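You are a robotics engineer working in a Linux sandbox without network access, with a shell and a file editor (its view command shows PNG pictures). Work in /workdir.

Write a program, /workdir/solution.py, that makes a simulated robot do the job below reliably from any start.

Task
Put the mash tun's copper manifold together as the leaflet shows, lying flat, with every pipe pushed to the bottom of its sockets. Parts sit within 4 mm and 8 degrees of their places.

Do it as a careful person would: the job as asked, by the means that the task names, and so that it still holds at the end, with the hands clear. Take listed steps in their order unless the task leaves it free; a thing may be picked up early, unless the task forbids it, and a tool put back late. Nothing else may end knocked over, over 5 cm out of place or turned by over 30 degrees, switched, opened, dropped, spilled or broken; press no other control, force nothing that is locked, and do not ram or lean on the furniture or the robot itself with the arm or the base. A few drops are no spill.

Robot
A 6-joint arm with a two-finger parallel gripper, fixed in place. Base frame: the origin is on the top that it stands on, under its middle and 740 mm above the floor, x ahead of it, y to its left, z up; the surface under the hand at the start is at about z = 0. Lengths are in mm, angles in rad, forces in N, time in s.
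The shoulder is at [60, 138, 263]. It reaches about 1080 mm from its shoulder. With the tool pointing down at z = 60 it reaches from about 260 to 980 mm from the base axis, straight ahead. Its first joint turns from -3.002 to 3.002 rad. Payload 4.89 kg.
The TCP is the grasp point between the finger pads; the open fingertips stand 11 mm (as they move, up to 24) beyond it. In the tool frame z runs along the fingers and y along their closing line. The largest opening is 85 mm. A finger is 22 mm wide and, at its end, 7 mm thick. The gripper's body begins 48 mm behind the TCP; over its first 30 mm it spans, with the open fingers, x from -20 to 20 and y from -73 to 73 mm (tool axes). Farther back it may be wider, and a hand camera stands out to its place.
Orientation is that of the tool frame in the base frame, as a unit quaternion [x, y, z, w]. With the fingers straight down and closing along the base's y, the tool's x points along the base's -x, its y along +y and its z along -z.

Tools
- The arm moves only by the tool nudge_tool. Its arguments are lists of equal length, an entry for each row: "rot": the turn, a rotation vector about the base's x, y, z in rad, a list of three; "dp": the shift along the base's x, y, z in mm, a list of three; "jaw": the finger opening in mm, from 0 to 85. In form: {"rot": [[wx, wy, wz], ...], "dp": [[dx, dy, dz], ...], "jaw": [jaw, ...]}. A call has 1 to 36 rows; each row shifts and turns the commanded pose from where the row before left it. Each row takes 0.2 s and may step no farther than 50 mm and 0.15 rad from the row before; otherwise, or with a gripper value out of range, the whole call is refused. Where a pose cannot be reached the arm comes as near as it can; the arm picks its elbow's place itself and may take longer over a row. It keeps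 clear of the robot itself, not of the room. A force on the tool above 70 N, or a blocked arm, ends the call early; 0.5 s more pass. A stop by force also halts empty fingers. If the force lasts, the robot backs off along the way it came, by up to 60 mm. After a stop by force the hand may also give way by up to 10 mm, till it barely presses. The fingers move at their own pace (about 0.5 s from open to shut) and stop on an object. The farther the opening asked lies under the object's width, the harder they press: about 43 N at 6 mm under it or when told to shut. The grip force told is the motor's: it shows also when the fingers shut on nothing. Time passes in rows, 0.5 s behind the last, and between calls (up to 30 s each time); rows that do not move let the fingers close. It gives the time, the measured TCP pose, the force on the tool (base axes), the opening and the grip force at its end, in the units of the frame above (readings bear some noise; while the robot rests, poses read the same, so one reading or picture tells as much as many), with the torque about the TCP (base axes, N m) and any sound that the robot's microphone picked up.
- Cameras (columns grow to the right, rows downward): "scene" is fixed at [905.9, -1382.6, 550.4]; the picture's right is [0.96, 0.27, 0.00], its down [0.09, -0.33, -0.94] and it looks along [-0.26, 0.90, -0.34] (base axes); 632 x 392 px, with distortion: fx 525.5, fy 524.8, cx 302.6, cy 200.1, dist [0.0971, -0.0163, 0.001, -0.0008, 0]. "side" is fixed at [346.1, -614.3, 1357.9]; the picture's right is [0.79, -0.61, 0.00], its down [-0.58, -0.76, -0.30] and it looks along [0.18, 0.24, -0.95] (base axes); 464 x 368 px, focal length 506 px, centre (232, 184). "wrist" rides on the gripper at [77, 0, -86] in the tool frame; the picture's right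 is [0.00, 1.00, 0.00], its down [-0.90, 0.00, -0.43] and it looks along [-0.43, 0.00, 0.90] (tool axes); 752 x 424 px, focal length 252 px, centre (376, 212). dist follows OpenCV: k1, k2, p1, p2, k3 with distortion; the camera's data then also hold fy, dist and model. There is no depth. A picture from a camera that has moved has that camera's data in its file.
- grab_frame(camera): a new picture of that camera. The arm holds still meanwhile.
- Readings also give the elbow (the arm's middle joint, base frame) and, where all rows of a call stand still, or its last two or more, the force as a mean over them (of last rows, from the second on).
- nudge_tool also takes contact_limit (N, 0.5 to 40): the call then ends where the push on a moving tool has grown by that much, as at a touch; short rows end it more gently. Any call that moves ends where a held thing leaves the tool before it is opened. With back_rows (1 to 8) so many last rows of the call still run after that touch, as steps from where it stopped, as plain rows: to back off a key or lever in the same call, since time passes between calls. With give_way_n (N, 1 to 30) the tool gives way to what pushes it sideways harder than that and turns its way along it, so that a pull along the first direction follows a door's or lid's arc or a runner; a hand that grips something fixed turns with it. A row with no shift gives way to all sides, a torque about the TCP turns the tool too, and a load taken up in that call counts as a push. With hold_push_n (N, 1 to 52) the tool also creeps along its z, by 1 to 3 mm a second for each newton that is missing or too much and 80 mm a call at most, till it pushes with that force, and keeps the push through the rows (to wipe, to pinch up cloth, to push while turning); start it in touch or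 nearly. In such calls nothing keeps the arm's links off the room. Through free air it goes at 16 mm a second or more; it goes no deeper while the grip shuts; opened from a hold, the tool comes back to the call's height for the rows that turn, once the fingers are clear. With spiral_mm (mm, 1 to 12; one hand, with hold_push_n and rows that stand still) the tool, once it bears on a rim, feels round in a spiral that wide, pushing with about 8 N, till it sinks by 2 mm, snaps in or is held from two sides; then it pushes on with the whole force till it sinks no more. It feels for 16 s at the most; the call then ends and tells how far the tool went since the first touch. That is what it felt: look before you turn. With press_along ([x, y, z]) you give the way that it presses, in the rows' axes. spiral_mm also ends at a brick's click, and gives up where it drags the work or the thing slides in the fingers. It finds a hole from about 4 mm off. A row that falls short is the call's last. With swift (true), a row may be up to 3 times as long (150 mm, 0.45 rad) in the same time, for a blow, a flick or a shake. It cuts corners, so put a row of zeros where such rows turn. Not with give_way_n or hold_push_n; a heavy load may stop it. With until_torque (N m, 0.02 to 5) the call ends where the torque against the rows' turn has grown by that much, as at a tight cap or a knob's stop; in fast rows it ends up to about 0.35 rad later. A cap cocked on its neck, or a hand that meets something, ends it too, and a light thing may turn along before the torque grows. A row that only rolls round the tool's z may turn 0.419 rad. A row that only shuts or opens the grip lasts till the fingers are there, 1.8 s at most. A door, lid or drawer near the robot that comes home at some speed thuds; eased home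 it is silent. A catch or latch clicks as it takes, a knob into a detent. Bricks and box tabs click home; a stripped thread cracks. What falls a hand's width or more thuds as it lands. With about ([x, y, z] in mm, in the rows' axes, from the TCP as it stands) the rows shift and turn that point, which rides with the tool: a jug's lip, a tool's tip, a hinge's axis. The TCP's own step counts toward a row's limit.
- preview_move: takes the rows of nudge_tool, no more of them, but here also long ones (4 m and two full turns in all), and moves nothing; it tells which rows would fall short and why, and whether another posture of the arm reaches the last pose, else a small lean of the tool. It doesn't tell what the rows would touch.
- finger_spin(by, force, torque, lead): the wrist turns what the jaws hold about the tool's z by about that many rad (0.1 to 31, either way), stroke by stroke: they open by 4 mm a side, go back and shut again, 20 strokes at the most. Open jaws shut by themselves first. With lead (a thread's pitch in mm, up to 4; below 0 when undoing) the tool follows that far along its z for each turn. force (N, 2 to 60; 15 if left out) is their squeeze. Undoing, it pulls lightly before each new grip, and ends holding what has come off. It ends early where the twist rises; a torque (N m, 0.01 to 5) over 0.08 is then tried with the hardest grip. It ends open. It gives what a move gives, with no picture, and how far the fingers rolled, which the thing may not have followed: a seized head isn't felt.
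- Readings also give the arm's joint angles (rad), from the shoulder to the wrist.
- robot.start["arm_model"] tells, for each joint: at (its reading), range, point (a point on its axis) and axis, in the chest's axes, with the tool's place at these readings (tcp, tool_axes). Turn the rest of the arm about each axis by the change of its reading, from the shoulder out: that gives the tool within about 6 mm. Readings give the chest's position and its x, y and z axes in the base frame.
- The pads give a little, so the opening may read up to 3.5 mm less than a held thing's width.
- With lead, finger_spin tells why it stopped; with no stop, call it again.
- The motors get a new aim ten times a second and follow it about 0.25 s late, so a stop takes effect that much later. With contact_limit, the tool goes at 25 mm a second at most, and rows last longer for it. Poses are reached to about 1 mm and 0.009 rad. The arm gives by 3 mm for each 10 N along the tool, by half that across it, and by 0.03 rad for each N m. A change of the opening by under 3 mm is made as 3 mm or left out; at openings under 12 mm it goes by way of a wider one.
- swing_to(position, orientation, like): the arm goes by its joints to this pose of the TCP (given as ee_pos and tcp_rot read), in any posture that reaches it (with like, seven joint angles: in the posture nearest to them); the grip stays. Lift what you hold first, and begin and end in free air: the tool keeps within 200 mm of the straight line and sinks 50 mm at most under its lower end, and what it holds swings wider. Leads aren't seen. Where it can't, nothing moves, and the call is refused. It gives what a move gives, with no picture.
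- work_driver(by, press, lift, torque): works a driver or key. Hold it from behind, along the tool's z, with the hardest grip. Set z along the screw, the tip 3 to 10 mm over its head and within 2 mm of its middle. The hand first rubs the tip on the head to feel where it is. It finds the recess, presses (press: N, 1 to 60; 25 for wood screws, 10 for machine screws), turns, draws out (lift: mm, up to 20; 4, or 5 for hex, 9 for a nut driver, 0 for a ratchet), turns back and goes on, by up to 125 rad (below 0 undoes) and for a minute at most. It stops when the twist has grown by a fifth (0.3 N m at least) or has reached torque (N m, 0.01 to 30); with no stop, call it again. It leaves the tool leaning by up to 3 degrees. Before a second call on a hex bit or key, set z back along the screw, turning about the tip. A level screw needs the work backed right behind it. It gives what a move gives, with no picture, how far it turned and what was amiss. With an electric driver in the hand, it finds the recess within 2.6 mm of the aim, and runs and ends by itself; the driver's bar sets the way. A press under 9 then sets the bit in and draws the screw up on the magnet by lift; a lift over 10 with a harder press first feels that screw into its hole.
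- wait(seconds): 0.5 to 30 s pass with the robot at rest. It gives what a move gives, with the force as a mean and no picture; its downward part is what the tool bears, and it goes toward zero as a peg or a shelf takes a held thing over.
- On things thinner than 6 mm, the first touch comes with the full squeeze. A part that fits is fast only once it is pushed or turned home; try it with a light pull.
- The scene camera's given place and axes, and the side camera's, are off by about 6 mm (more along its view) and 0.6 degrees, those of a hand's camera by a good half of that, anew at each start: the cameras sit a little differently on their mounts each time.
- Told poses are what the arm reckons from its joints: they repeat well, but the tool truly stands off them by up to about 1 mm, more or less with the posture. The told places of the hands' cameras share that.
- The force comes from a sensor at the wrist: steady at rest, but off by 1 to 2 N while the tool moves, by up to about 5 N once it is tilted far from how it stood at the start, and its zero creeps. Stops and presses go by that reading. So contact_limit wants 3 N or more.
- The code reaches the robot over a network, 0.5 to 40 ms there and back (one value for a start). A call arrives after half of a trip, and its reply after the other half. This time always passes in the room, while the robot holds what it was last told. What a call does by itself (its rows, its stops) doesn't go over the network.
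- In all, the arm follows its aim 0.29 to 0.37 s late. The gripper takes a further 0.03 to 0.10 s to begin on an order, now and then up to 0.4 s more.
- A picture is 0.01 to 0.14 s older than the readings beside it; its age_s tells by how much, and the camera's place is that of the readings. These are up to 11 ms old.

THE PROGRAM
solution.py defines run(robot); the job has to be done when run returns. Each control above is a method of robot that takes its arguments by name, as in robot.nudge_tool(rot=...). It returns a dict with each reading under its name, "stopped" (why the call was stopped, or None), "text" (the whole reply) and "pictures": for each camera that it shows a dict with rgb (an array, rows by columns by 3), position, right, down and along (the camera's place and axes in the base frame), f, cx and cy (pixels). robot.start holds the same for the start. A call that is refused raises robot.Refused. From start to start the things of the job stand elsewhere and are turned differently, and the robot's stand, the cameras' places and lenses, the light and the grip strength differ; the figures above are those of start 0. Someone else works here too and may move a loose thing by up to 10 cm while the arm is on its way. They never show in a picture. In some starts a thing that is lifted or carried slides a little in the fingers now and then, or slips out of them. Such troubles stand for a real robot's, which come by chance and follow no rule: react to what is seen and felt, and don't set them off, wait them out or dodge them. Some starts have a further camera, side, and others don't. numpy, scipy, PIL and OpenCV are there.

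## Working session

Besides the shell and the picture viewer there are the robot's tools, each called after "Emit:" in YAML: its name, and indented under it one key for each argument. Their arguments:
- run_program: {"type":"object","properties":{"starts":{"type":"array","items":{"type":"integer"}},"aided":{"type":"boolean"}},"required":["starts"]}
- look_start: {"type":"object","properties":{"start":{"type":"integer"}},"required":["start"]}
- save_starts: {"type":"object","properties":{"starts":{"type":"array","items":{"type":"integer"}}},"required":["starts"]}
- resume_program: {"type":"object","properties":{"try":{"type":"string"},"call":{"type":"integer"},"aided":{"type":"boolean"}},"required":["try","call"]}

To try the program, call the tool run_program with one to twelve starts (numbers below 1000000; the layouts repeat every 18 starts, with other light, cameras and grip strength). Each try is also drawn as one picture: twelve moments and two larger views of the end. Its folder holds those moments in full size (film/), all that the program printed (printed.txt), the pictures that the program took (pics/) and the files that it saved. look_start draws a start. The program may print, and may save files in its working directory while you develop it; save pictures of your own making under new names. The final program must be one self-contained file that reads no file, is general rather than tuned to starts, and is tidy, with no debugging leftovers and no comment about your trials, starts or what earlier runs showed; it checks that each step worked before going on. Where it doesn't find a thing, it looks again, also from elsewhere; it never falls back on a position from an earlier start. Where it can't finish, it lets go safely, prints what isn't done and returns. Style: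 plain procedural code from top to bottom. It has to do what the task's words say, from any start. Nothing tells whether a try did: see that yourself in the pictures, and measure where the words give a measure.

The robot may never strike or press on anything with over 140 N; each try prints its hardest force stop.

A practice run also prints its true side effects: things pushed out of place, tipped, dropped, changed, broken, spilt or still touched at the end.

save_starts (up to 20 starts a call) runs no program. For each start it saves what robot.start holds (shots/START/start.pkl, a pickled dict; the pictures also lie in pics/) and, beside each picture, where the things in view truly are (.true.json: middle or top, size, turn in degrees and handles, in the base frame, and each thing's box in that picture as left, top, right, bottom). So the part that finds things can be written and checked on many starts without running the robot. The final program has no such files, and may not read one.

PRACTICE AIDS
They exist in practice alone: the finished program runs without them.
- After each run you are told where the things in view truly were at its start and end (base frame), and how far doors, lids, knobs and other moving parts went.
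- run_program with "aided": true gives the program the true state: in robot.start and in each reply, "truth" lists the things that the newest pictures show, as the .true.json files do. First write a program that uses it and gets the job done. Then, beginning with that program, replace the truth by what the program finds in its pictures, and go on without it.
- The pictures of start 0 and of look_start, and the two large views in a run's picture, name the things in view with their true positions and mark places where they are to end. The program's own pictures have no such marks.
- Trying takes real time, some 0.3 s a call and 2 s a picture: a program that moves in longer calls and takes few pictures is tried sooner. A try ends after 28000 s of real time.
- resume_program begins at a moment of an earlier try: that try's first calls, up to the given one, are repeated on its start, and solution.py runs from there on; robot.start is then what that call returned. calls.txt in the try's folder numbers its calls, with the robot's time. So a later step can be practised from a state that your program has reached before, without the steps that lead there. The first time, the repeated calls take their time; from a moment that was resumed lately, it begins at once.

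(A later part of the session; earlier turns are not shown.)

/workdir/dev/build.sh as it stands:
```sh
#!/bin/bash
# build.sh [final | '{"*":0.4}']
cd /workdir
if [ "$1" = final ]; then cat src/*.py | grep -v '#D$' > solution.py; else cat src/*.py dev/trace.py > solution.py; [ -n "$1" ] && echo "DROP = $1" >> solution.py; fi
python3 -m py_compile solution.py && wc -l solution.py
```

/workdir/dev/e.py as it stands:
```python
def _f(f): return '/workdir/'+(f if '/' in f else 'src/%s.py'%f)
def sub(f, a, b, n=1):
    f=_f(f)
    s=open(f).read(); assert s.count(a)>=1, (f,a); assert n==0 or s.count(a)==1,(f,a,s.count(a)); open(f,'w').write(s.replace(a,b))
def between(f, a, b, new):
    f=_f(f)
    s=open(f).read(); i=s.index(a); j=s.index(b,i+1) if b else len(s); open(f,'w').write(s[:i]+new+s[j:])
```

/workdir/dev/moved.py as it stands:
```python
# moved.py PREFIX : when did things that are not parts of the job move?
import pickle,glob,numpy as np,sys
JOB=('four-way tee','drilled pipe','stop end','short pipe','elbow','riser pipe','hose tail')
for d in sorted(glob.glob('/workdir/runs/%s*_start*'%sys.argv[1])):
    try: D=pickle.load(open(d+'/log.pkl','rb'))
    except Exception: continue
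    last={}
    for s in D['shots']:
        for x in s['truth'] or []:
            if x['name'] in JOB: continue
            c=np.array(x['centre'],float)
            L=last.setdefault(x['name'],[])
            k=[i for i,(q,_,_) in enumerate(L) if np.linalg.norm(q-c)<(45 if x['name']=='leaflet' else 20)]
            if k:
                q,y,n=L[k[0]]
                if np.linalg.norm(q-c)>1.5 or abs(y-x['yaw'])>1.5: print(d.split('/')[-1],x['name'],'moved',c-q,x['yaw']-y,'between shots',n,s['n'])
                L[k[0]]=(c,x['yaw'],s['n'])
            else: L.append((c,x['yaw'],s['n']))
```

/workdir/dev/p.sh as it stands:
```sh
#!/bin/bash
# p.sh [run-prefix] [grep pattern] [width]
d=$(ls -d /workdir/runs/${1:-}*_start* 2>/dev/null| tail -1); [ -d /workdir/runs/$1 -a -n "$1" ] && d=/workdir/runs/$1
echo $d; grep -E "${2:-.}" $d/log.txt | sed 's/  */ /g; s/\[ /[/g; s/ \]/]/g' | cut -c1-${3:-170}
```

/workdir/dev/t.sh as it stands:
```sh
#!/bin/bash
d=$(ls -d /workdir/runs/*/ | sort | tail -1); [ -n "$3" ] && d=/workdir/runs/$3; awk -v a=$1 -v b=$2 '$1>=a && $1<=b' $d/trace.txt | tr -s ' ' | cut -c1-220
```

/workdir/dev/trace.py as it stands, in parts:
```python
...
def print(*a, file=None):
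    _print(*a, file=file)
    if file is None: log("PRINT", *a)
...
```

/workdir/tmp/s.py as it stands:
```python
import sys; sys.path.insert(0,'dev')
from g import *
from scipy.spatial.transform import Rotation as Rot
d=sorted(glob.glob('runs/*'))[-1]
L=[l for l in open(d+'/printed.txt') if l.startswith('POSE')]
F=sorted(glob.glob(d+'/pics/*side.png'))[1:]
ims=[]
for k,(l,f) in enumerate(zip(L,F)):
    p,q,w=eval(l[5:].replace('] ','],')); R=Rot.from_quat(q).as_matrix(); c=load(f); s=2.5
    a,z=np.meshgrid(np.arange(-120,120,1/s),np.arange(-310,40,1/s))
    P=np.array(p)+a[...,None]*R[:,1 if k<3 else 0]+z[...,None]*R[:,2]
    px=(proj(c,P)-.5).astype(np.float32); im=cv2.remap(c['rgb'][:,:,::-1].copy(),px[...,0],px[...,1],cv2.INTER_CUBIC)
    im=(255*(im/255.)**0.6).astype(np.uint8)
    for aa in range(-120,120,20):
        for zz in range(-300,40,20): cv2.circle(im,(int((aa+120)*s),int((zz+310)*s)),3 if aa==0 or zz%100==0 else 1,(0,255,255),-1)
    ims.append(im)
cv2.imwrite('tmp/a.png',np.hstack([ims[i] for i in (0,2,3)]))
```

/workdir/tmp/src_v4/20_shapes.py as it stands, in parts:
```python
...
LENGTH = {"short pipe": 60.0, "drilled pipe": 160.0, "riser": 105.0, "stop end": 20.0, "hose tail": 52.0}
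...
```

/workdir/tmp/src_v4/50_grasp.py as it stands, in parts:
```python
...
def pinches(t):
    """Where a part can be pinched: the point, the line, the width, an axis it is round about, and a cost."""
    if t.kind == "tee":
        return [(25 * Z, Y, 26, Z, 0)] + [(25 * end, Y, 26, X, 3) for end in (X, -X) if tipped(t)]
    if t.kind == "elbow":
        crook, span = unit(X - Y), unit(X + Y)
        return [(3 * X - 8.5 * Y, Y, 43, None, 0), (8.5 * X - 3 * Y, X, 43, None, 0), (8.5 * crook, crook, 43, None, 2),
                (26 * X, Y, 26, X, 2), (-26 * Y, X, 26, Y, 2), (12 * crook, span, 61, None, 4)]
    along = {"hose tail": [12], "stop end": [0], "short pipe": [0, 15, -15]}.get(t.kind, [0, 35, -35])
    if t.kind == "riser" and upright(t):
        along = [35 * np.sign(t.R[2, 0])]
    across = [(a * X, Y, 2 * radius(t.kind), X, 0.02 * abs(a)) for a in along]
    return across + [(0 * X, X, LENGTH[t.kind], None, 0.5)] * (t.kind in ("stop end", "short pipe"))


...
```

```bash
cd /workdir; sed -n '56,66p' runs/031_start49/log.txt | sed 's/  */ /g' | cut -c1-200; dev/t.sh 199 208 031_start49 | cut -c1-200; grep -l "passed its limit" runs/0[23]*/trace.txt; grep -h -B2 "passed its limit" runs/02[4-8]*/trace.txt | sed 's/  */ /g' | cut -c1-150 | tail -30
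```

```text
246.5 #190/41 pressed 0.15 F [ 3.1 -0.9 -0.8] true[86.3 47.2 13. ] y1 t1 true[177.8 46.7 14. ] y90 t90
258.4 #199/44 over tee[ 86. -37.7 13. ]90.1 0.92/0.91/-0.0 true[ 86.5 -38.7 13.5] y90 t0; elbow[ 85.9 -122.7 13. ]89.7 0.97/0.88/-0.2 true[ 86.3 -123.6 13.1] y90 t0; elbow[85.9 47. 13. ]0.4 0.98/0.91/
258.4 #199/44 deviations [ 0. -0. 0.] [-0. -1. 0.] [-0. 0.7 0. ] 0
260.5 #201/45 see stop [ 49.9 -121.1 19. ]90.1 0.92/0.86/0.3+ true[ 49.6 -122.2 19. ] y-0 t90 lean 0 cost 1.2
265.6 #204/45 STOP stopped in row 1: the force on the tool passe
272.4 #207/46 hold 1.00/0.95/-0.1 [-0.9 0. 0.5] [-0. -0. -0.]
274.8 #209/46 STOP stopped in row 1: the force on the tool chang
281.2 #214/47 see stop [ 200.1 -236.3 13. ]-131.8 0.95/0.90/-0.1 true[ 200.9 -236.8 13. ] y140 t90 lean 0 cost -2.5
290.9 #220/48 hold 1.00/0.96/-0.0 [0.6 0.4 0.6] [0. 3.9 0. ]
290.9 #220/48 base drill[178.7 -37.7 11.8]-179.8 1.00/0.95/-0.2 true[178.4 -38.8 12. ] y90 t91
296.5 #227/49 hold 1.00/0.96/0.2 [0. 0.9 0. ] [-0. -0. 0.]
199 look 44
200 260.5 5 dp [ -96.9 -41.7 -109.6] -> [ 50.1 -121.7 104.3] h0 l0 F [ 0.1 -0.6 0.3] jaw 31/30.7 g0 
201 look 45
202 262.9 2 dp [ -0.1 0.8 -38.1] -> [ 50.1 -121.5 66. ] h0 l0 F [0.6 0.1 0.1] jaw 31/30.7 g0 {'contact_limit': 12} 
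203 264.8 1 dp [ 0. 0. -32.] -> [ 49.8 -121.4 34.1] h0 l0 F [ 0.2 -0.2 -0.1] jaw 31/30.7 g0 {'contact_limit': 8} 
204 265.6 1 dp [0. 0. 0.] -> [ 49.5 -121.7 34.3] h0 l0 F [0.5 0.1 1. ] jaw 11/20.5 g22 stopped in row 1: the force on the tool passed its limit at 70 N (the readings are from after the stop); the comm
205 266.7 2 dp [ 0. 0. 14.] -> [ 49.6 -121.7 48. ] h0 l0 F [ 0.1 -0.6 -0.8] jaw 11/20.5 g23 
206 272.4 25 dp [ 150.5 -114. -1.7] -> [ 199.8 -236.3 46.6] h140 l0 F [ 0.3 -0.3 -0.4] jaw 11/20.5 g24 
207 look 46
208 273.4 1 dp [ 0.8 -0.3 -9.5] -> [ 200.8 -237.2 36.8] h140 l0 F [ 0.4 -0.6 -0.1] jaw 11/20.5 g22 {'contact_limit': 8} 
runs/024_start25/trace.txt
runs/028_start44/trace.txt
runs/031_start49/trace.txt
318 460.7 6 dp [-146.6 101.4 -136.3] -> [-159.4 286.1 322.4] h89 l1 F [ 4.4 -5.2 6. ] jaw 85/85.5 g0 stopped in row 3: the force on the tool passed it
319 461.6 5 dp [ -55.4 92.5 -128.6] -> [-163.3 286.8 315.6] h90 l2 F [ 1. -3.8 1.5] jaw 85/85.5 g0 stopped in row 3: the force on the tool passed its 
320 462.6 5 dp [-131.1 100.5 -51.8] -> [-169.4 287.1 316.4] h90 l2 F [-0.4 -5.9 2.5] jaw 85/81.0 g1 stopped in row 3: the force on the tool passed its
321 463.6 4 dp [-45.4 91.4 -52.6] -> [-168.1 287.2 314.4] h90 l1 F [ 1.1 -5.4 3.1] jaw 85/85.8 g1 stopped in row 3: the force on the tool passed its l
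322 464.7 12 dp [-265.4 115.3 -190.6] -> [-178.9 287.6 313. ] h90 l1 F [-11.6 -7.9 5.6] jaw 85/85.1 g0 stopped in row 3: the force on the tool passed 
323 465.8 13 dp [-185. 107.3 -189.2] -> [-180.2 287.4 312.1] h90 l0 F [-3.1 -5.7 3.7] jaw 85/85.8 g0 stopped in row 3: the force on the tool passed it
324 466.8 8 dp [-253.3 115.1 -118.3] -> [-185.5 287.5 312.2] h90 l0 F [-2.3 -6.4 -0.7] jaw 85/85.5 g0 stopped in row 3: the force on the tool passed i
325 467.8 7 dp [-178.5 107.4 -118.4] -> [-187.9 287.4 312.3] h90 l0 F [-2. -5.2 2.1] jaw 85/85.5 g0 stopped in row 3: the force on the tool passed its
326 468.9 8 dp [-245.6 115.1 -48.5] -> [-195.7 287.6 312. ] h90 l0 F [-3.8 -9.4 4. ] jaw 85/85.8 g0 stopped in row 3: the force on the tool passed its
327 469.9 6 dp [-168.2 107.3 -48.2] -> [-199.7 287.4 312.3] h90 l0 F [-2.4 -7.2 4.1] jaw 85/85.1 g0 stopped in row 3: the force on the tool passed its
--
152 374.1 23 dp [-82. 113.6 -0. ] -> [321.3 181.8 143.6] h37 l4 F [ -0.2 -22.8 40.4] jaw 85/86.1 g0 
153 look 48
154 384.4 19 dp [ 79. -416.9 28.9] -> [319.4 182.4 139.3] h37 l4 F [ 0.6 -2.1 -0.2] jaw 33/74.4 g0 stopped in row 2: the force on the tool passed its 
--
379 1126.5 5 dp [ 80.7 -29.4 -129.8] -> [399.1 71.8 123.4] h36 l0 F [0.8 0.5 0.1] jaw 85/84.9 g0 
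380 look 121
381 1131.8 23 dp [-82. 113.6 0. ] -> [319.7 182.9 151.2] h37 l2 F [-0.3 -2.7 1.9] jaw 85/86.1 g0 stopped in row 23: the force on the tool passed its l
--
411 1222.0 23 dp [-82.1 113.5 0.2] -> [321.7 181.8 143.6] h37 l4 F [ -0.1 -22.8 40.8] jaw 85/85.5 g0 
412 look 133
413 1231.9 19 dp [ 78.7 -416.5 28.9] -> [320.9 181.6 140.3] h37 l5 F [ 0.3 -1.8 -0.1] jaw 33/81.6 g0 stopped in row 2: the force on the tool passed it
--
557 1733.5 23 dp [-81.8 113.6 0.1] -> [321.3 181.2 142.6] h37 l4 F [ 1.6 -21.2 38.7] jaw 85/85.5 g0 
558 look 177
559 1736.7 36 dp [ 15.1 -134.5 -69.5] -> [319.8 180.8 140.1] h37 l5 F [ 0.9 -2.6 0.5] jaw 71/78.0 g0 stopped in row 2: the force on the tool passed it
--
615 1911.1 23 dp [-81.9 113.6 0.1] -> [320.8 181.4 143.3] h37 l4 F [ 0.7 -22.3 39.7] jaw 85/86.1 g0 
616 look 196
617 1914.3 36 dp [ 28.6 -246.1 42.3] -> [319.9 180.9 139.9] h37 l4 F [ 1.8 -2.6 0.3] jaw 71/77.1 g0 stopped in row 2: the force on the tool passed its
```

```bash
cd /workdir; cat tmp/v1.py | head -20; ls runs/031_start49/pics | head -3; python3 - <<'EOF'
from PIL import Image
import glob
fs=sorted(glob.glob('/workdir/runs/031_start49/pics/*wrist*.png'))
print(len(fs), fs[44:48])
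im=Image.open(fs[46]); im2=Image.open(fs[4])
a=im.crop((226,100,526,400)).resize((750,750),Image.LANCZOS); b=im2.crop((226,60,526,360)).resize((750,750),Image.LANCZOS)
o=Image.new('RGB',(1500,750)); o.paste(a,(0,0)); o.paste(b,(750,0)); o.save('/workdir/tmp/a.png')
EOF
grep -h -A1 -E "jaw 31/30.* \{'contact_limit': 8\}" runs/031_*/trace.txt | grep "jaw 11" | sed 's/  */ /g' | cut -c1-110
```

```text
exec(open('/workdir/dev/h.py').read())
run_=sys.argv[1]; idx=[int(a) for a in sys.argv[2].split(',')]
D=pickle.load(open(f'/workdir/runs/{run_}/log.pkl','rb')); n=len(D['shots']); idx=[i%n for i in idx]
views,D=loadrun(run_,which=idx)
ims=[]
for v in views:
    st.things=mkthings(v.shot['things'])
    ims.append(draw(v,[t for t in st.things if t.kind!='leaflet' and not t.lost and np.linalg.norm(t.p-v.p)<450],s=1))
sheet(ims,min(2,len(ims)),s=float(sys.argv[3]) if len(sys.argv)>3 else 1.0); print(n,[v.shot['time'] for v in views])
000_scene.json
000_scene.png
000_side.json
67 ['/workdir/runs/031_start49/pics/230_wrist.png', '/workdir/runs/031_start49/pics/232_wrist.png', '/workdir/runs/031_start49/pics/234_wrist.png', '/workdir/runs/031_start49/pics/241_wrist.png']
340 464.4 1 dp [0. 0. 0.] -> [ 49.2 -121. 34.3] h-1 l0 F [0.7 0.8 0.1] jaw 11/20.4 g24 
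288 400.9 1 dp [0. 0. 0.] -> [ 48.9 -120.7 34.2] h0 l0 F [-0.1 0.7 1. ] jaw 11/20.5 g22 
220 321.6 1 dp [0. 0. 0.] -> [ 49.9 -120.9 34.8] h-0 l0 F [-1.2 0.6 2.2] jaw 11/20.4 g34 
233 320.4 1 dp [0. 0. 0.] -> [ 49. -120.9 34.1] h0 l0 F [0.4 0.1 0.8] jaw 11/20.4 g20 
204 265.6 1 dp [0. 0. 0.] -> [ 49.5 -121.7 34.3] h0 l0 F [0.5 0.1 1. ] jaw 11/20.5 g22 stopped in row 1: the f
246 337.7 1 dp [0. 0. 0.] -> [ 48.5 -120.9 34.7] h0 l0 F [0.2 0.2 0. ] jaw 11/20.3 g20 
```

View /workdir/tmp/a.png

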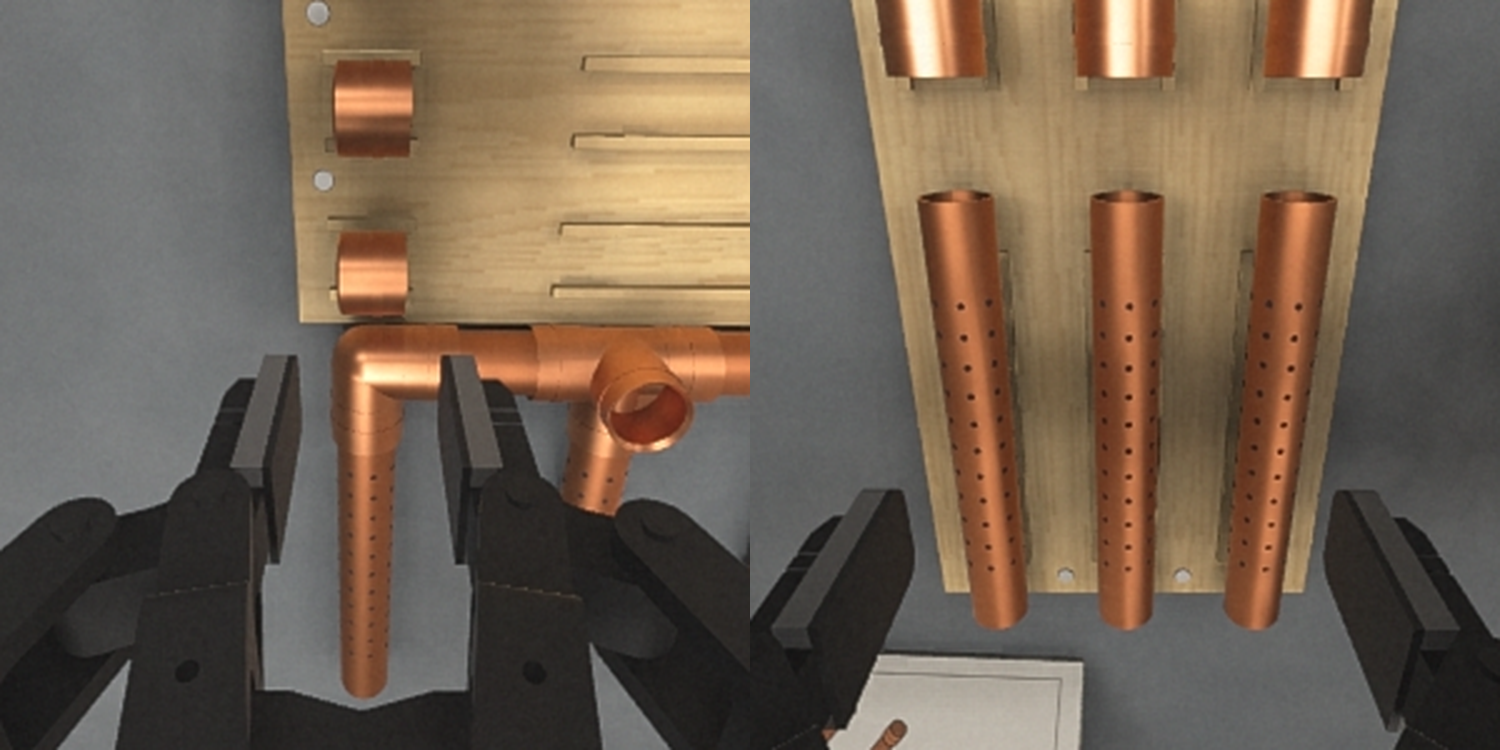

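```bash
cd /workdir; cat > tmp/ed.py <<'EOF'
exec(open('/workdir/dev/e.py').read())
sub('50_grasp', '''    return across + [(0 * X, X, LENGTH[t.kind], None, 0.5)] * (t.kind in ("stop end", "short pipe"))
''', '''    lengthwise = (2.5 * t.R[2], X, LENGTH[t.kind], None, 0.5)        # a little high, to clear the boards' chocks
    return across + [lengthwise] * (t.kind in ("stop end", "short pipe"))
''')
EOF
python3 tmp/ed.py; dev/build.sh '{"*":0.2}'
```

```text
1765 solution.py
```

Emit:
run_program:
  starts: [55,56,57,58,59,60,61,62,63,64]
  aided: true

```text
start 55: the program ran to its end; ended at 576 s after 392 calls; force stops 5, the hardest at 70 N; side effects: none; picture: runs/032_start55/film.png
truly, at the start (base frame, mm): four-way tee middle [607.0, -222.0, 22.0], turned 142.0 degrees; drilled pipe middle [521.0, -37.0, 17.0], turned -45.0 degrees; stop end middle [435.0, -123.0, 19.0], turned -45.0 degrees; drilled pipe middle [556.0, -72.0, 17.0], turned -45.0 degrees; stop end middle [470.0, -159.0, 19.0], turned -45.0 degrees; drilled pipe middle [591.0, -108.0, 17.0], turned -45.0 degrees; stop end middle [506.0, -194.0, 19.0], turned -45.0 degrees; short pipe middle [852.0, -350.0, 17.0], turned 45.0 degrees; elbow middle [1059.0, -273.0, 13.0], turned -26.0 degrees; short pipe middle [887.0, -315.0, 17.0], turned 45.0 degrees; elbow middle [898.0, -528.0, 13.0], turned -150.0 degrees; riser pipe middle [952.0, -380.0, 59.0], turned -45.0 degrees; hose tail middle [606.0, -359.0, 26.0], turned -10.0 degrees; grist tray middle [380.0, -9.0, 20.0], turned -45.0 degrees
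truly, at the end (base frame, mm): four-way tee middle [602.0, -171.0, 22.0], turned 45.0 degrees; drilled pipe middle [521.0, -37.0, 17.0], turned -45.0 degrees; stop end middle [435.0, -123.0, 19.0], turned -45.0 degrees; drilled pipe middle [556.0, -72.0, 17.0], turned -45.0 degrees; stop end middle [470.0, -159.0, 19.0], turned -45.0 degrees; drilled pipe middle [591.0, -108.0, 17.0], turned -45.0 degrees; stop end middle [506.0, -194.0, 19.0], turned -45.0 degrees; short pipe middle [565.0, -195.0, 12.0], turned 70.0 degrees; elbow middle [1018.0, -319.0, 13.0], turned -24.0 degrees; short pipe middle [625.0, -135.0, 12.0], turned -43.0 degrees; elbow middle [898.0, -528.0, 13.0], turned -150.0 degrees; riser pipe middle [1014.0, -262.0, 11.0], turned 144.0 degrees; hose tail middle [606.0, -359.0, 26.0], turned -10.0 degrees; thumb nut middle [983.0, -573.0, 7.0], turned -45.0 degrees; scorched impeller middle [1061.0, -537.0, 14.0], turned -45.0 degrees; thumb nut middle [1018.0, -608.0, 7.0], turned -45.0 degrees
Setback: the short pipe slipped out of the fingers
Setback: the riser slipped out of the fingers
Setback: the riser is not to be seen
Setback: the riser is not to be seen
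Setback: the riser is not to be seen
Setback: the riser is not to be seen
Setback: the riser is not to be seen
Setback: the riser is not to be seen
Setback: the riser is not to be seen
Not done. Not fitted: elbow, elbow, drilled pipe, drilled pipe, drilled pipe, stop end, stop end, stop end, riser, hose tail - out of place: none

start 56: the program ran to its end; ended at 841 s after 587 calls; force stops 0; side effects: none; picture: runs/032_start56/film.png
truly, at the start (base frame, mm): four-way tee middle [669.0, -424.0, 22.0], turned 45.0 degrees; drilled pipe middle [415.0, 69.0, 17.0], turned -45.0 degrees; stop end middle [329.0, -17.0, 19.0], turned -45.0 degrees; drilled pipe middle [450.0, 34.0, 17.0], turned -45.0 degrees; stop end middle [364.0, -53.0, 19.0], turned -45.0 degrees; drilled pipe middle [485.0, -1.0, 17.0], turned -45.0 degrees; stop end middle [400.0, -88.0, 19.0], turned -45.0 degrees; short pipe middle [746.0, -244.0, 17.0], turned 45.0 degrees; elbow middle [533.0, -70.0, 13.0], turned 109.0 degrees; short pipe middle [781.0, -209.0, 17.0], turned 45.0 degrees; elbow middle [635.0, -211.0, 13.0], turned 129.0 degrees; riser pipe middle [846.0, -274.0, 59.0], turned -45.0 degrees; hose tail middle [846.0, -374.0, 26.0], turned -113.0 degrees; leaflet middle [722.0, 56.0, 133.0], turned -47.0 degrees; grist tray middle [274.0, 97.0, 20.0], turned -45.0 degrees; fluted roller middle [309.0, 251.0, 23.0], turned -135.0 degrees
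truly, at the end (base frame, mm): four-way tee middle [492.0, -59.0, 22.0], turned 45.0 degrees; drilled pipe middle [611.0, -58.0, 13.0], turned -135.0 degrees; stop end middle [662.0, -109.0, 13.0], turned 45.0 degrees; drilled pipe middle [491.0, -178.0, 13.0], turned -135.0 degrees; stop end middle [542.0, -229.0, 13.0], turned 45.0 degrees; drilled pipe middle [551.0, -118.0, 13.0], turned 45.0 degrees; stop end middle [602.0, -169.0, 13.0], turned 45.0 degrees; short pipe middle [456.0, -83.0, 13.0], turned -45.0 degrees; elbow middle [546.0, -5.0, 13.0], turned -135.0 degrees; short pipe middle [516.0, -23.0, 13.0], turned -45.0 degrees; elbow middle [438.0, -113.0, 13.0], turned 45.0 degrees; riser pipe middle [486.0, -53.0, 78.0], turned -93.0 degrees; hose tail middle [486.0, -53.0, 138.0], turned -128.0 degrees; leaflet middle [722.0, 56.0, 133.0], turned -47.0 degrees; grist tray middle [274.0, 97.0, 20.0], turned -45.0 degrees
Setback: the short pipe slipped out of the fingers
Setback: the elbow slipped out of the fingers
Setback: the elbow slipped out of the fingers
Setback: the elbow slipped out of the fingers
Setback: the elbow slipped out of the fingers
Setback: the arm was stopped on its way
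Setback: the drilled pipe slipped out of the fingers
Setback: the stop end slipped out of the fingers
Setback: the stop end slipped out of the fingers
The manifold is together.

start 57: the program ran to its end; ended at 643 s after 446 calls; force stops 0; side effects: none; picture: runs/032_start57/film.png
truly, at the start (base frame, mm): four-way tee middle [587.0, -218.0, 22.0], turned -27.0 degrees; drilled pipe middle [450.0, -37.0, 17.0], turned -45.0 degrees; stop end middle [364.0, -123.0, 19.0], turned -45.0 degrees; drilled pipe middle [485.0, -72.0, 17.0], turned -45.0 degrees; stop end middle [400.0, -159.0, 19.0], turned -45.0 degrees; drilled pipe middle [521.0, -108.0, 17.0], turned -45.0 degrees; stop end middle [435.0, -194.0, 19.0], turned -45.0 degrees; short pipe middle [781.0, -350.0, 17.0], turned 45.0 degrees; elbow middle [708.0, -519.0, 13.0], turned 63.0 degrees; short pipe middle [816.0, -315.0, 17.0], turned 45.0 degrees; elbow middle [618.0, -320.0, 13.0], turned 96.0 degrees; riser pipe middle [881.0, -380.0, 59.0], turned -45.0 degrees; hose tail middle [748.0, -449.0, 26.0], turned -153.0 degrees; leaflet middle [748.0, -54.0, 133.0], turned -44.0 degrees; grist tray middle [309.0, -9.0, 20.0], turned -45.0 degrees
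truly, at the end (base frame, mm): four-way tee middle [523.0, -169.0, 22.0], turned 45.0 degrees; drilled pipe middle [642.0, -168.0, 13.0], turned -135.0 degrees; stop end middle [574.0, -338.0, 13.0], turned 45.0 degrees; drilled pipe middle [523.0, -287.0, 13.0], turned -135.0 degrees; stop end middle [633.0, -279.0, 13.0], turned 45.0 degrees; drilled pipe middle [582.0, -228.0, 13.0], turned 45.0 degrees; stop end middle [694.0, -219.0, 13.0], turned 45.0 degrees; short pipe middle [488.0, -193.0, 13.0], turned 135.0 degrees; elbow middle [577.0, -115.0, 13.0], turned -45.0 degrees; short pipe middle [547.0, -133.0, 13.0], turned 135.0 degrees; elbow middle [469.0, -223.0, 13.0], turned 45.0 degrees; riser pipe middle [517.0, -163.0, 78.0], turned 144.0 degrees; hose tail middle [517.0, -163.0, 138.0], turned 141.0 degrees; leaflet middle [748.0, -54.0, 133.0], turned -44.0 degrees; grist tray middle [309.0, -9.0, 20.0], turned -45.0 degrees
Setback: the tee slipped out of the fingers
Setback: the stop end slipped out of the fingers
Setback: the riser slipped out of the fingers
Setback: the hose tail slipped out of the fingers
The manifold is together.

start 58: the program ran to its end; ended at 873 s after 609 calls; force stops 0; side effects: none; picture: runs/032_start58/film.png
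truly, at the start (base frame, mm): four-way tee middle [678.0, -332.0, 22.0], turned -132.0 degrees; drilled pipe middle [415.0, -2.0, 17.0], turned -45.0 degrees; stop end middle [329.0, -88.0, 19.0], turned -45.0 degrees; drilled pipe middle [450.0, -37.0, 17.0], turned -45.0 degrees; stop end middle [364.0, -123.0, 19.0], turned -45.0 degrees; drilled pipe middle [485.0, -72.0, 17.0], turned -45.0 degrees; stop end middle [400.0, -159.0, 19.0], turned -45.0 degrees; short pipe middle [746.0, -315.0, 17.0], turned 45.0 degrees; elbow middle [523.0, -270.0, 13.0], turned -156.0 degrees; short pipe middle [781.0, -280.0, 17.0], turned 45.0 degrees; elbow middle [930.0, -410.0, 13.0], turned 146.0 degrees; riser pipe middle [846.0, -345.0, 59.0], turned -45.0 degrees; hose tail middle [596.0, -409.0, 26.0], turned 73.0 degrees; leaflet middle [758.0, -33.0, 133.0], turned -51.0 degrees
truly, at the end (base frame, mm): four-way tee middle [491.0, -131.0, 22.0], turned 45.0 degrees; drilled pipe middle [610.0, -130.0, 13.0], turned -135.0 degrees; stop end middle [541.0, -300.0, 13.0], turned -86.0 degrees; drilled pipe middle [490.0, -250.0, 13.0], turned -135.0 degrees; stop end middle [661.0, -181.0, 13.0], turned 36.0 degrees; drilled pipe middle [550.0, -189.0, 13.0], turned 45.0 degrees; stop end middle [602.0, -240.0, 13.0], turned 45.0 degrees; short pipe middle [455.0, -155.0, 13.0], turned 136.0 degrees; elbow middle [437.0, -185.0, 13.0], turned 44.0 degrees; short pipe middle [515.0, -95.0, 13.0], turned 135.0 degrees; elbow middle [544.0, -77.0, 13.0], turned -45.0 degrees; riser pipe middle [485.0, -125.0, 78.0], turned -90.0 degrees; hose tail middle [485.0, -125.0, 138.0], turned 42.0 degrees; leaflet middle [758.0, -33.0, 133.0], turned -51.0 degrees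; grist tray middle [274.0, 27.0, 20.0], turned -45.0 degrees
Setback: the short pipe slipped out of the fingers
Setback: the short pipe slipped out of the fingers
Setback: the elbow slipped out of the fingers
Setback: the arm was stopped on its way
Setback: the stop end slipped out of the fingers
Setback: the stop end slipped out of the fingers
Setback: the stop end slipped out of the fingers
Setback: the stop end will not go onto the drilled pipe
The manifold is together.

start 59: the program ran to its end; ended at 623 s after 427 calls; force stops 0; side effects: none; picture: runs/032_start59/film.png
truly, at the start (base frame, mm): four-way tee middle [470.0, -363.0, 22.0], turned -50.0 degrees; drilled pipe middle [485.0, -2.0, 17.0], turned -45.0 degrees; stop end middle [400.0, -88.0, 19.0], turned -45.0 degrees; drilled pipe middle [521.0, -37.0, 17.0], turned -45.0 degrees; stop end middle [435.0, -124.0, 19.0], turned -45.0 degrees; drilled pipe middle [556.0, -72.0, 17.0], turned -45.0 degrees; stop end middle [470.0, -159.0, 19.0], turned -45.0 degrees; short pipe middle [816.0, -315.0, 17.0], turned 45.0 degrees; elbow middle [959.0, -393.0, 13.0], turned 41.0 degrees; short pipe middle [852.0, -280.0, 17.0], turned 45.0 degrees; elbow middle [549.0, -205.0, 13.0], turned 46.0 degrees; riser pipe middle [916.0, -345.0, 59.0], turned -45.0 degrees; hose tail middle [671.0, -356.0, 26.0], turned 158.0 degrees
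truly, at the end (base frame, mm): four-way tee middle [562.0, -131.0, 22.0], turned 45.0 degrees; drilled pipe middle [681.0, -129.0, 13.0], turned -135.0 degrees; stop end middle [732.0, -180.0, 13.0], turned 45.0 degrees; drilled pipe middle [561.0, -250.0, 13.0], turned 45.0 degrees; stop end middle [612.0, -301.0, 13.0], turned 45.0 degrees; drilled pipe middle [620.0, -190.0, 13.0], turned 44.0 degrees; stop end middle [671.0, -242.0, 13.0], turned 45.0 degrees; short pipe middle [526.0, -155.0, 13.0], turned 135.0 degrees; elbow middle [616.0, -76.0, 13.0], turned -135.0 degrees; short pipe middle [585.0, -95.0, 13.0], turned 135.0 degrees; elbow middle [508.0, -185.0, 13.0], turned 44.0 degrees; riser pipe middle [556.0, -124.0, 78.0], turned 15.0 degrees; hose tail middle [556.0, -125.0, 138.0], turned 53.0 degrees; leaflet middle [839.0, -41.0, 133.0], turned -44.0 degrees; grist tray middle [345.0, 27.0, 20.0], turned -45.0 degrees
Setback: the elbow slipped out of the fingers
Setback: the drilled pipe slipped out of the fingers
Setback: the stop end slipped out of the fingers
The manifold is together.

start 60: the program ran to its end; ended at 557 s after 385 calls; force stops 0; side effects: none; picture: runs/032_start60/film.png
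truly, at the start (base frame, mm): four-way tee middle [760.0, -235.0, 22.0], turned -35.0 degrees; drilled pipe middle [485.0, -1.0, 17.0], turned -45.0 degrees; stop end middle [400.0, -88.0, 19.0], turned -45.0 degrees; drilled pipe middle [521.0, -37.0, 17.0], turned -45.0 degrees; stop end middle [435.0, -123.0, 19.0], turned -45.0 degrees; drilled pipe middle [556.0, -72.0, 17.0], turned -45.0 degrees; stop end middle [470.0, -159.0, 19.0], turned -45.0 degrees; short pipe middle [816.0, -315.0, 17.0], turned 45.0 degrees; elbow middle [555.0, -159.0, 13.0], turned -35.0 degrees; short pipe middle [852.0, -280.0, 17.0], turned 45.0 degrees; elbow middle [789.0, -452.0, 13.0], turned 137.0 degrees; riser pipe middle [916.0, -345.0, 59.0], turned -45.0 degrees; hose tail middle [616.0, -339.0, 26.0], turned 54.0 degrees
truly, at the end (base frame, mm): four-way tee middle [561.0, -132.0, 22.0], turned 45.0 degrees; drilled pipe middle [680.0, -130.0, 13.0], turned 45.0 degrees; stop end middle [731.0, -181.0, 13.0], turned 45.0 degrees; drilled pipe middle [559.0, -251.0, 13.0], turned 45.0 degrees; stop end middle [611.0, -302.0, 13.0], turned 45.0 degrees; drilled pipe middle [619.0, -191.0, 13.0], turned 45.0 degrees; stop end middle [670.0, -242.0, 13.0], turned 45.0 degrees; short pipe middle [524.0, -156.0, 13.0], turned -45.0 degrees; elbow middle [506.0, -186.0, 13.0], turned 44.0 degrees; short pipe middle [585.0, -96.0, 13.0], turned 135.0 degrees; elbow middle [615.0, -77.0, 13.0], turned -45.0 degrees; riser pipe middle [555.0, -125.0, 78.0], turned -90.0 degrees; hose tail middle [554.0, -126.0, 138.0], turned -37.0 degrees; leaflet middle [776.0, -17.0, 133.0], turned -44.0 degrees; grist tray middle [345.0, 27.0, 20.0], turned -45.0 degrees
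Setback: the short pipe slipped out of the fingers
Setback: the elbow slipped out of the fingers
The manifold is together.

start 61: the program ran to its end; ended at 1292 s after 834 calls; force stops 0; side effects: none; picture: runs/032_start61/film.png
truly, at the start (base frame, mm): four-way tee middle [429.0, -241.0, 22.0], turned -146.0 degrees; drilled pipe middle [521.0, -37.0, 17.0], turned -45.0 degrees; stop end middle [435.0, -124.0, 19.0], turned -45.0 degrees; drilled pipe middle [556.0, -72.0, 17.0], turned -45.0 degrees; stop end middle [470.0, -159.0, 19.0], turned -45.0 degrees; drilled pipe middle [591.0, -108.0, 17.0], turned -45.0 degrees; stop end middle [506.0, -194.0, 19.0], turned -45.0 degrees; short pipe middle [852.0, -351.0, 17.0], turned 45.0 degrees; elbow middle [984.0, -488.0, 13.0], turned -84.0 degrees; short pipe middle [887.0, -315.0, 17.0], turned 45.0 degrees; elbow middle [745.0, -259.0, 13.0], turned -60.0 degrees; riser pipe middle [952.0, -380.0, 59.0], turned -45.0 degrees; hose tail middle [811.0, -507.0, 26.0], turned -78.0 degrees
truly, at the end (base frame, mm): four-way tee middle [598.0, -165.0, 22.0], turned 45.0 degrees; drilled pipe middle [717.0, -164.0, 13.0], turned -135.0 degrees; stop end middle [768.0, -215.0, 13.0], turned -135.0 degrees; drilled pipe middle [597.0, -285.0, 13.0], turned -134.0 degrees; stop end middle [648.0, -335.0, 13.0], turned 45.0 degrees; drilled pipe middle [657.0, -225.0, 13.0], turned 45.0 degrees; stop end middle [708.0, -276.0, 13.0], turned 45.0 degrees; short pipe middle [562.0, -189.0, 13.0], turned 135.0 degrees; elbow middle [652.0, -111.0, 13.0], turned -44.0 degrees; short pipe middle [622.0, -129.0, 13.0], turned -44.0 degrees; elbow middle [543.0, -220.0, 13.0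], turned 44.0 degrees; riser pipe middle [592.0, -160.0, 78.0], turned -93.0 degrees; hose tail middle [533.0, -381.0, 12.0], turned -84.0 degrees; grist tray middle [380.0, -9.0, 20.0], turned -45.0 degrees; leaflet middle [802.0, -42.0, 133.0], turned -45.0 degrees
Setback: the elbow slipped out of the fingers
Setback: the drilled pipe slipped out of the fingers
Setback: the stop end slipped out of the fingers
Setback: the stop end slipped out of the fingers
Setback: the stop end will not go onto the drilled pipe
Setback: the hose tail slipped out of the fingers
Setback: the hose tail cannot be taken the way it is needed
Setback: the hose tail cannot be taken the way it is needed
Setback: the hose tail slipped out of the fingers
Setback: the hose tail slipped out of the fingers
Setback: the hose tail cannot be taken the way it is needed
Setback: the hose tail cannot be taken the way it is needed
Setback: the hose tail cannot be taken the way it is needed
Not done. Not fitted: hose tail - out of place: none

start 62: the program ran to its end; ended at 727 s after 492 calls; force stops 0; side effects: none; picture: runs/032_start62/film.png
truly, at the start (base frame, mm): four-way tee middle [500.0, -123.0, 22.0], turned -166.0 degrees; drilled pipe middle [415.0, 69.0, 17.0], turned -45.0 degrees; stop end middle [329.0, -17.0, 19.0], turned -45.0 degrees; drilled pipe middle [450.0, 34.0, 17.0], turned -45.0 degrees; stop end middle [364.0, -53.0, 19.0], turned -45.0 degrees; drilled pipe middle [485.0, -1.0, 17.0], turned -45.0 degrees; stop end middle [400.0, -88.0, 19.0], turned -45.0 degrees; short pipe middle [746.0, -244.0, 17.0], turned 45.0 degrees; elbow middle [658.0, -155.0, 13.0], turned -18.0 degrees; short pipe middle [781.0, -209.0, 17.0], turned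 45.0 degrees; elbow middle [580.0, -185.0, 13.0], turned -122.0 degrees; riser pipe middle [846.0, -274.0, 59.0], turned -45.0 degrees; hose tail middle [736.0, -310.0, 26.0], turned 117.0 degrees; grist tray middle [274.0, 97.0, 20.0], turned -45.0 degrees; fluted roller middle [309.0, 251.0, 23.0], turned -135.0 degrees; crank middle [206.0, 169.0, 11.0], turned 45.0 degrees
truly, at the end (base frame, mm): four-way tee middle [490.0, -61.0, 22.0], turned 45.0 degrees; drilled pipe middle [609.0, -60.0, 13.0], turned 45.0 degrees; stop end middle [660.0, -111.0, 13.0], turned 45.0 degrees; drilled pipe middle [489.0, -180.0, 13.0], turned -135.0 degrees; stop end middle [540.0, -231.0, 13.0], turned 45.0 degrees; drilled pipe middle [549.0, -120.0, 13.0], turned -136.0 degrees; stop end middle [599.0, -172.0, 13.0], turned 44.0 degrees; short pipe middle [454.0, -84.0, 13.0], turned 135.0 degrees; elbow middle [544.0, -7.0, 13.0], turned -44.0 degrees; short pipe middle [514.0, -25.0, 13.0], turned -45.0 degrees; elbow middle [436.0, -115.0, 13.0], turned 45.0 degrees; riser pipe middle [484.0, -55.0, 78.0], turned 167.0 degrees; hose tail middle [484.0, -55.0, 138.0], turned 117.0 degrees; leaflet middle [769.0, 21.0, 133.0], turned -46.0 degrees; grist tray middle [274.0, 97.0, 20.0], turned -45.0 degrees
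Setback: the elbow slipped out of the fingers
Setback: the drilled pipe slipped out of the fingers
Setback: the drilled pipe slipped out of the fingers
Setback: the stop end slipped out of the fingers
Setback: the riser slipped out of the fingers
The manifold is together.

start 63: the program ran to its end; ended at 1225 s after 827 calls; force stops 0; side effects: mf riser on the floor; picture: runs/032_start63/film.png
truly, at the start (base frame, mm): four-way tee middle [438.0, -283.0, 22.0], turned -109.0 degrees; drilled pipe middle [485.0, -72.0, 17.0], turned -45.0 degrees; stop end middle [400.0, -159.0, 19.0], turned -45.0 degrees; drilled pipe middle [521.0, -108.0, 17.0], turned -45.0 degrees; stop end middle [435.0, -194.0, 19.0], turned -45.0 degrees; drilled pipe middle [556.0, -143.0, 17.0], turned -45.0 degrees; stop end middle [470.0, -230.0, 19.0], turned -45.0 degrees; short pipe middle [816.0, -386.0, 17.0], turned 45.0 degrees; elbow middle [1018.0, -332.0, 13.0], turned 14.0 degrees; short pipe middle [852.0, -350.0, 17.0], turned 45.0 degrees; elbow middle [551.0, -245.0, 13.0], turned 116.0 degrees; riser pipe middle [916.0, -416.0, 59.0], turned -45.0 degrees; hose tail middle [729.0, -360.0, 26.0], turned 27.0 degrees; leaflet middle [823.0, -120.0, 133.0], turned -45.0 degrees; grist tray middle [345.0, -44.0, 20.0], turned -45.0 degrees; fluted roller middle [379.0, 110.0, 23.0], turned -135.0 degrees
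truly, at the end (base frame, mm): four-way tee middle [562.0, -201.0, 22.0], turned 45.0 degrees; drilled pipe middle [680.0, -201.0, 13.0], turned -135.0 degrees; stop end middle [731.0, -252.0, 13.0], turned 101.0 degrees; drilled pipe middle [563.0, -319.0, 13.0], turned -133.0 degrees; stop end middle [616.0, -368.0, 13.0], turned 47.0 degrees; drilled pipe middle [621.0, -261.0, 13.0], turned 45.0 degrees; stop end middle [672.0, -312.0, 13.0], turned 45.0 degrees; short pipe middle [525.0, -225.0, 13.0], turned -45.0 degrees; elbow middle [615.0, -148.0, 13.0], turned -44.0 degrees; short pipe middle [585.0, -166.0, 13.0], turned -45.0 degrees; elbow middle [508.0, -255.0, 13.0], turned 45.0 degrees; riser pipe middle [157.0, -572.0, -729.0], turned 161.0 degrees; hose tail middle [531.0, -452.0, 26.0], turned -74.0 degrees; thumb nut middle [948.0, -608.0, 7.0], turned -45.0 degrees; thumb nut middle [983.0, -643.0, 7.0], turned -45.0 degrees; scorched impeller middle [1025.0, -573.0, 14.0], turned -45.0 degrees
Setback: the elbow slipped out of the fingers
Setback: the short pipe slipped out of the fingers
Setback: the stop end slipped out of the fingers
Setback: the stop end slipped out of the fingers
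Setback: the stop end will not go onto the drilled pipe
Setback: the riser slipped out of the fingers
Setback: the riser is not to be seen
Setback: the riser is not to be seen
Setback: the riser is not to be seen
Setback: the riser is not to be seen
Setback: the riser is not to be seen
Setback: the riser is not to be seen
Setback: the riser is not to be seen
Not done. Not fitted: riser, hose tail - out of place: none

start 64: the program ran to its end; ended at 857 s after 571 calls; force stops 0; side effects: none; picture: runs/032_start64/film.png
truly, at the start (base frame, mm): four-way tee middle [777.0, -440.0, 22.0], turned 13.0 degrees; drilled pipe middle [485.0, -72.0, 17.0], turned -45.0 degrees; stop end middle [400.0, -159.0, 19.0], turned -45.0 degrees; drilled pipe middle [521.0, -108.0, 17.0], turned -45.0 degrees; stop end middle [435.0, -194.0, 19.0], turned -45.0 degrees; drilled pipe middle [556.0, -143.0, 17.0], turned -45.0 degrees; stop end middle [470.0, -230.0, 19.0], turned -45.0 degrees; short pipe middle [816.0, -386.0, 17.0], turned 45.0 degrees; elbow middle [592.0, -349.0, 13.0], turned 52.0 degrees; short pipe middle [852.0, -351.0, 17.0], turned 45.0 degrees; elbow middle [946.0, -527.0, 13.0], turned 6.0 degrees; riser pipe middle [916.0, -416.0, 59.0], turned -45.0 degrees; hose tail middle [674.0, -467.0, 26.0], turned 36.0 degrees; grist tray middle [345.0, -44.0, 20.0], turned -45.0 degrees; leaflet middle [808.0, -121.0, 133.0], turned -45.0 degrees; crank middle [277.0, 27.0, 11.0], turned 45.0 degrees
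truly, at the end (base frame, mm): four-way tee middle [557.0, -206.0, 22.0], turned 45.0 degrees; drilled pipe middle [676.0, -205.0, 13.0], turned 45.0 degrees; stop end middle [727.0, -257.0, 13.0], turned 45.0 degrees; drilled pipe middle [556.0, -325.0, 13.0], turned 45.0 degrees; stop end middle [608.0, -376.0, 13.0], turned 45.0 degrees; drilled pipe middle [616.0, -265.0, 13.0], turned 45.0 degrees; stop end middle [667.0, -316.0, 13.0], turned 45.0 degrees; short pipe middle [521.0, -230.0, 13.0], turned 135.0 degrees; elbow middle [503.0, -260.0, 13.0], turned 45.0 degrees; short pipe middle [581.0, -170.0, 13.0], turned 134.0 degrees; elbow middle [611.0, -152.0, 13.0], turned -44.0 degrees; riser pipe middle [551.0, -200.0, 78.0], turned -12.0 degrees; hose tail middle [551.0, -200.0, 138.0], turned 21.0 degrees; leaflet middle [808.0, -121.0, 133.0], turned -45.0 degrees; grist tray middle [345.0, -44.0, 20.0], turned -45.0 degrees
Setback: the short pipe slipped out of the fingers
Setback: the short pipe slipped out of the fingers
Setback: the short pipe slipped out of the fingers
Setback: the short pipe slipped out of the fingers
Setback: the elbow slipped out of the fingers
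Setback: the drilled pipe slipped out of the fingers
Setback: the riser slipped out of the fingers
The manifold is together.
```

```bash
cd /workdir; python3 dev/score.py 032; python3 dev/moved.py 032; dev/p.sh 032_start55 "DROP|SLIP|PRINT|examined|stroke|raked|STOP.*(passe|reach|block)" 150 | head -30; grep -B1 "passed its limit" runs/032_start55/trace.txt | sed 's/  */ /g' | cut -c1-130 | head -8
```

```text
032_start55 L1 576s worst 462.9 elbow (461.7, 32.4, -0.5) tee yaw 45.0 {'SLIP': 2, 'stroke': 2, 'Setback': 9, 'Not done': 1} retries -4 -6 -2
032_start56 L2 841s worst 1.0 elbow (-0.0, 0.9, -0.5) tee yaw 45.0 {'SLIP': 8, 'Setback': 9} retries 0 0 0
032_start57 L3 643s worst 1.8 stop end (0.8, 1.6, -0.5) tee yaw 45.0 {'SLIP': 4, 'missed': 1, 'Setback': 4} retries 1 0 0
032_start58 L4 873s worst 1.5 stop end (0.1, 1.4, -0.5) tee yaw 45.0 {'SLIP': 6, 'Setback': 8} retries 2 0 0
032_start59 L5 623s worst 1.8 drilled pipe (-0.8, 1.6, -0.5) tee yaw 45.0 {'SLIP': 3, 'Setback': 3} retries 0 0 0
032_start60 L6 557s worst 1.8 drilled pipe (-0.8, -1.6, -0.5) tee yaw 45.0 {'SLIP': 2, 'Setback': 2} retries 0 0 0
032_start61 L7 1284s worst 253.0 hose tail (113.9, -198.7, -107.5) tee yaw 45.0 {'SLIP': 7, 'Setback': 13, 'Not done': 1} retries 0 0 -1
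032_start62 L8 727s worst 1.5 stop end (0.1, -1.4, -0.5) tee yaw 45.0 {'SLIP': 5, 'Setback': 5} retries 0 0 0
032_start63 L9 1224s worst 976.0 riser pipe (-15.5, -548.7, -807.0) tee yaw 45.0 {'SLIP': 5, 'stroke': 2, 'dragged': 1, 'Setback': 13, 'Not done': 1} retries 0 0 -2
032_start64 L10 857s worst 1.0 elbow (-0.0, 0.9, -0.5) tee yaw 45.0 {'SLIP': 7, 'Setback': 7} retries 1 0 0
/workdir/runs/032_start55
 86.0 #60/15 DROP short pipe [168.5 -43.6 78.6] v [-65.1 90.1 -8.3]
 91.4 #61/15 SLIP short[165. -48.3 60.1]52.4 after 6.5 s dropped
 91.4 #61/15 PRINT Setback: the short pipe slipped out of the fingers
109.8 #75/21 examined short[170.3 -60.9 16.]-141.0 0.92 short[172.4 -60.7 11.]-141.3
145.7 #105/27 stroke -88.89 65 [485.9 199.3 89.2]
157.8 #110/28 raked elbow[488.7 161.1 13.]19.8 0.88 true[489.5 161.2 13.] y19 t0
157.8 #110/28 stroke -121.72 35 [495.2 164.5 99.6]
157.8 #111/28 DROP riser [491.2 152.4 126.5] v [2.9 10. 6.2]
162.7 #112/28 SLIP riser[496.4 176.1 83.]82.1 after 18.2 s dropped
162.7 #112/28 PRINT Setback: the riser slipped out of the fingers
185.8 #130/36 examined riser[454.9 187.5 16.]99.0 0.00 None
200.4 #142/42 examined riser[459.7 151.5 57.5]45.0 0.00 None
207.2 #147/44 examined riser[449.8 357.8 57.5]45.0 0.00 None
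226.7 #155/48 PRINT Setback: the riser is not to be seen
247.8 #171/56 examined riser[455.1 186.6 16.]99.0 0.00 None
261.6 #183/62 examined riser[459.4 150.4 57.5]45.0 0.00 None
280.6 #191/66 PRINT Setback: the riser is not to be seen
301.8 #207/74 examined riser[455.7 185.7 16.]99.0 0.00 None
315.6 #219/80 examined riser[459.5 151. 57.5]45.0 0.00 None
319.8 #222/81 STOP stopped in row 4: the force on the tool passe
320.9 #224/82 examined riser[454.2 359.6 57.5]45.0 0.00 None
340.5 #232/86 PRINT Setback: the riser is not to be seen
361.7 #248/94 examined riser[455. 187.3 16.]99.0 0.00 None
375.4 #260/100 examined riser[459.3 151.8 57.5]45.0 0.00 None
394.5 #268/104 PRINT Setback: the riser is not to be seen
415.6 #284/112 examined riser[455.1 187. 16.]99.0 0.00 None
429.4 #296/118 examined riser[459.3 150.1 57.5]45.0 0.00 None
434.4 #299/119 STOP stopped in row 5: the force on the tool passe
435.4 #301/120 examined riser[449.7 358.9 57.5]45.0 0.00 None
144 look 43
145 206.0 16 dp [-137.2 172.6 70.4] -> [335. 305.1 341.1] h38 l26 F [ 1.1 -3.5 1.8] jaw 85/84.8 g0 stopped in row 13: the force on
--
221 look 81
222 319.8 5 dp [-79.7 118.4 -0.1] -> [365.4 305. 305.7] h38 l26 F [ 0.9 -2.1 1.6] jaw 85/85.1 g0 stopped in row 4: the force on th
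--
298 look 119
299 434.4 5 dp [-88.2 112.5 0. ] -> [357.9 310.4 310.1] h39 l27 F [-0. -2.3 0.2] jaw 85/74.9 g0 stopped in row 5: the force on the
```

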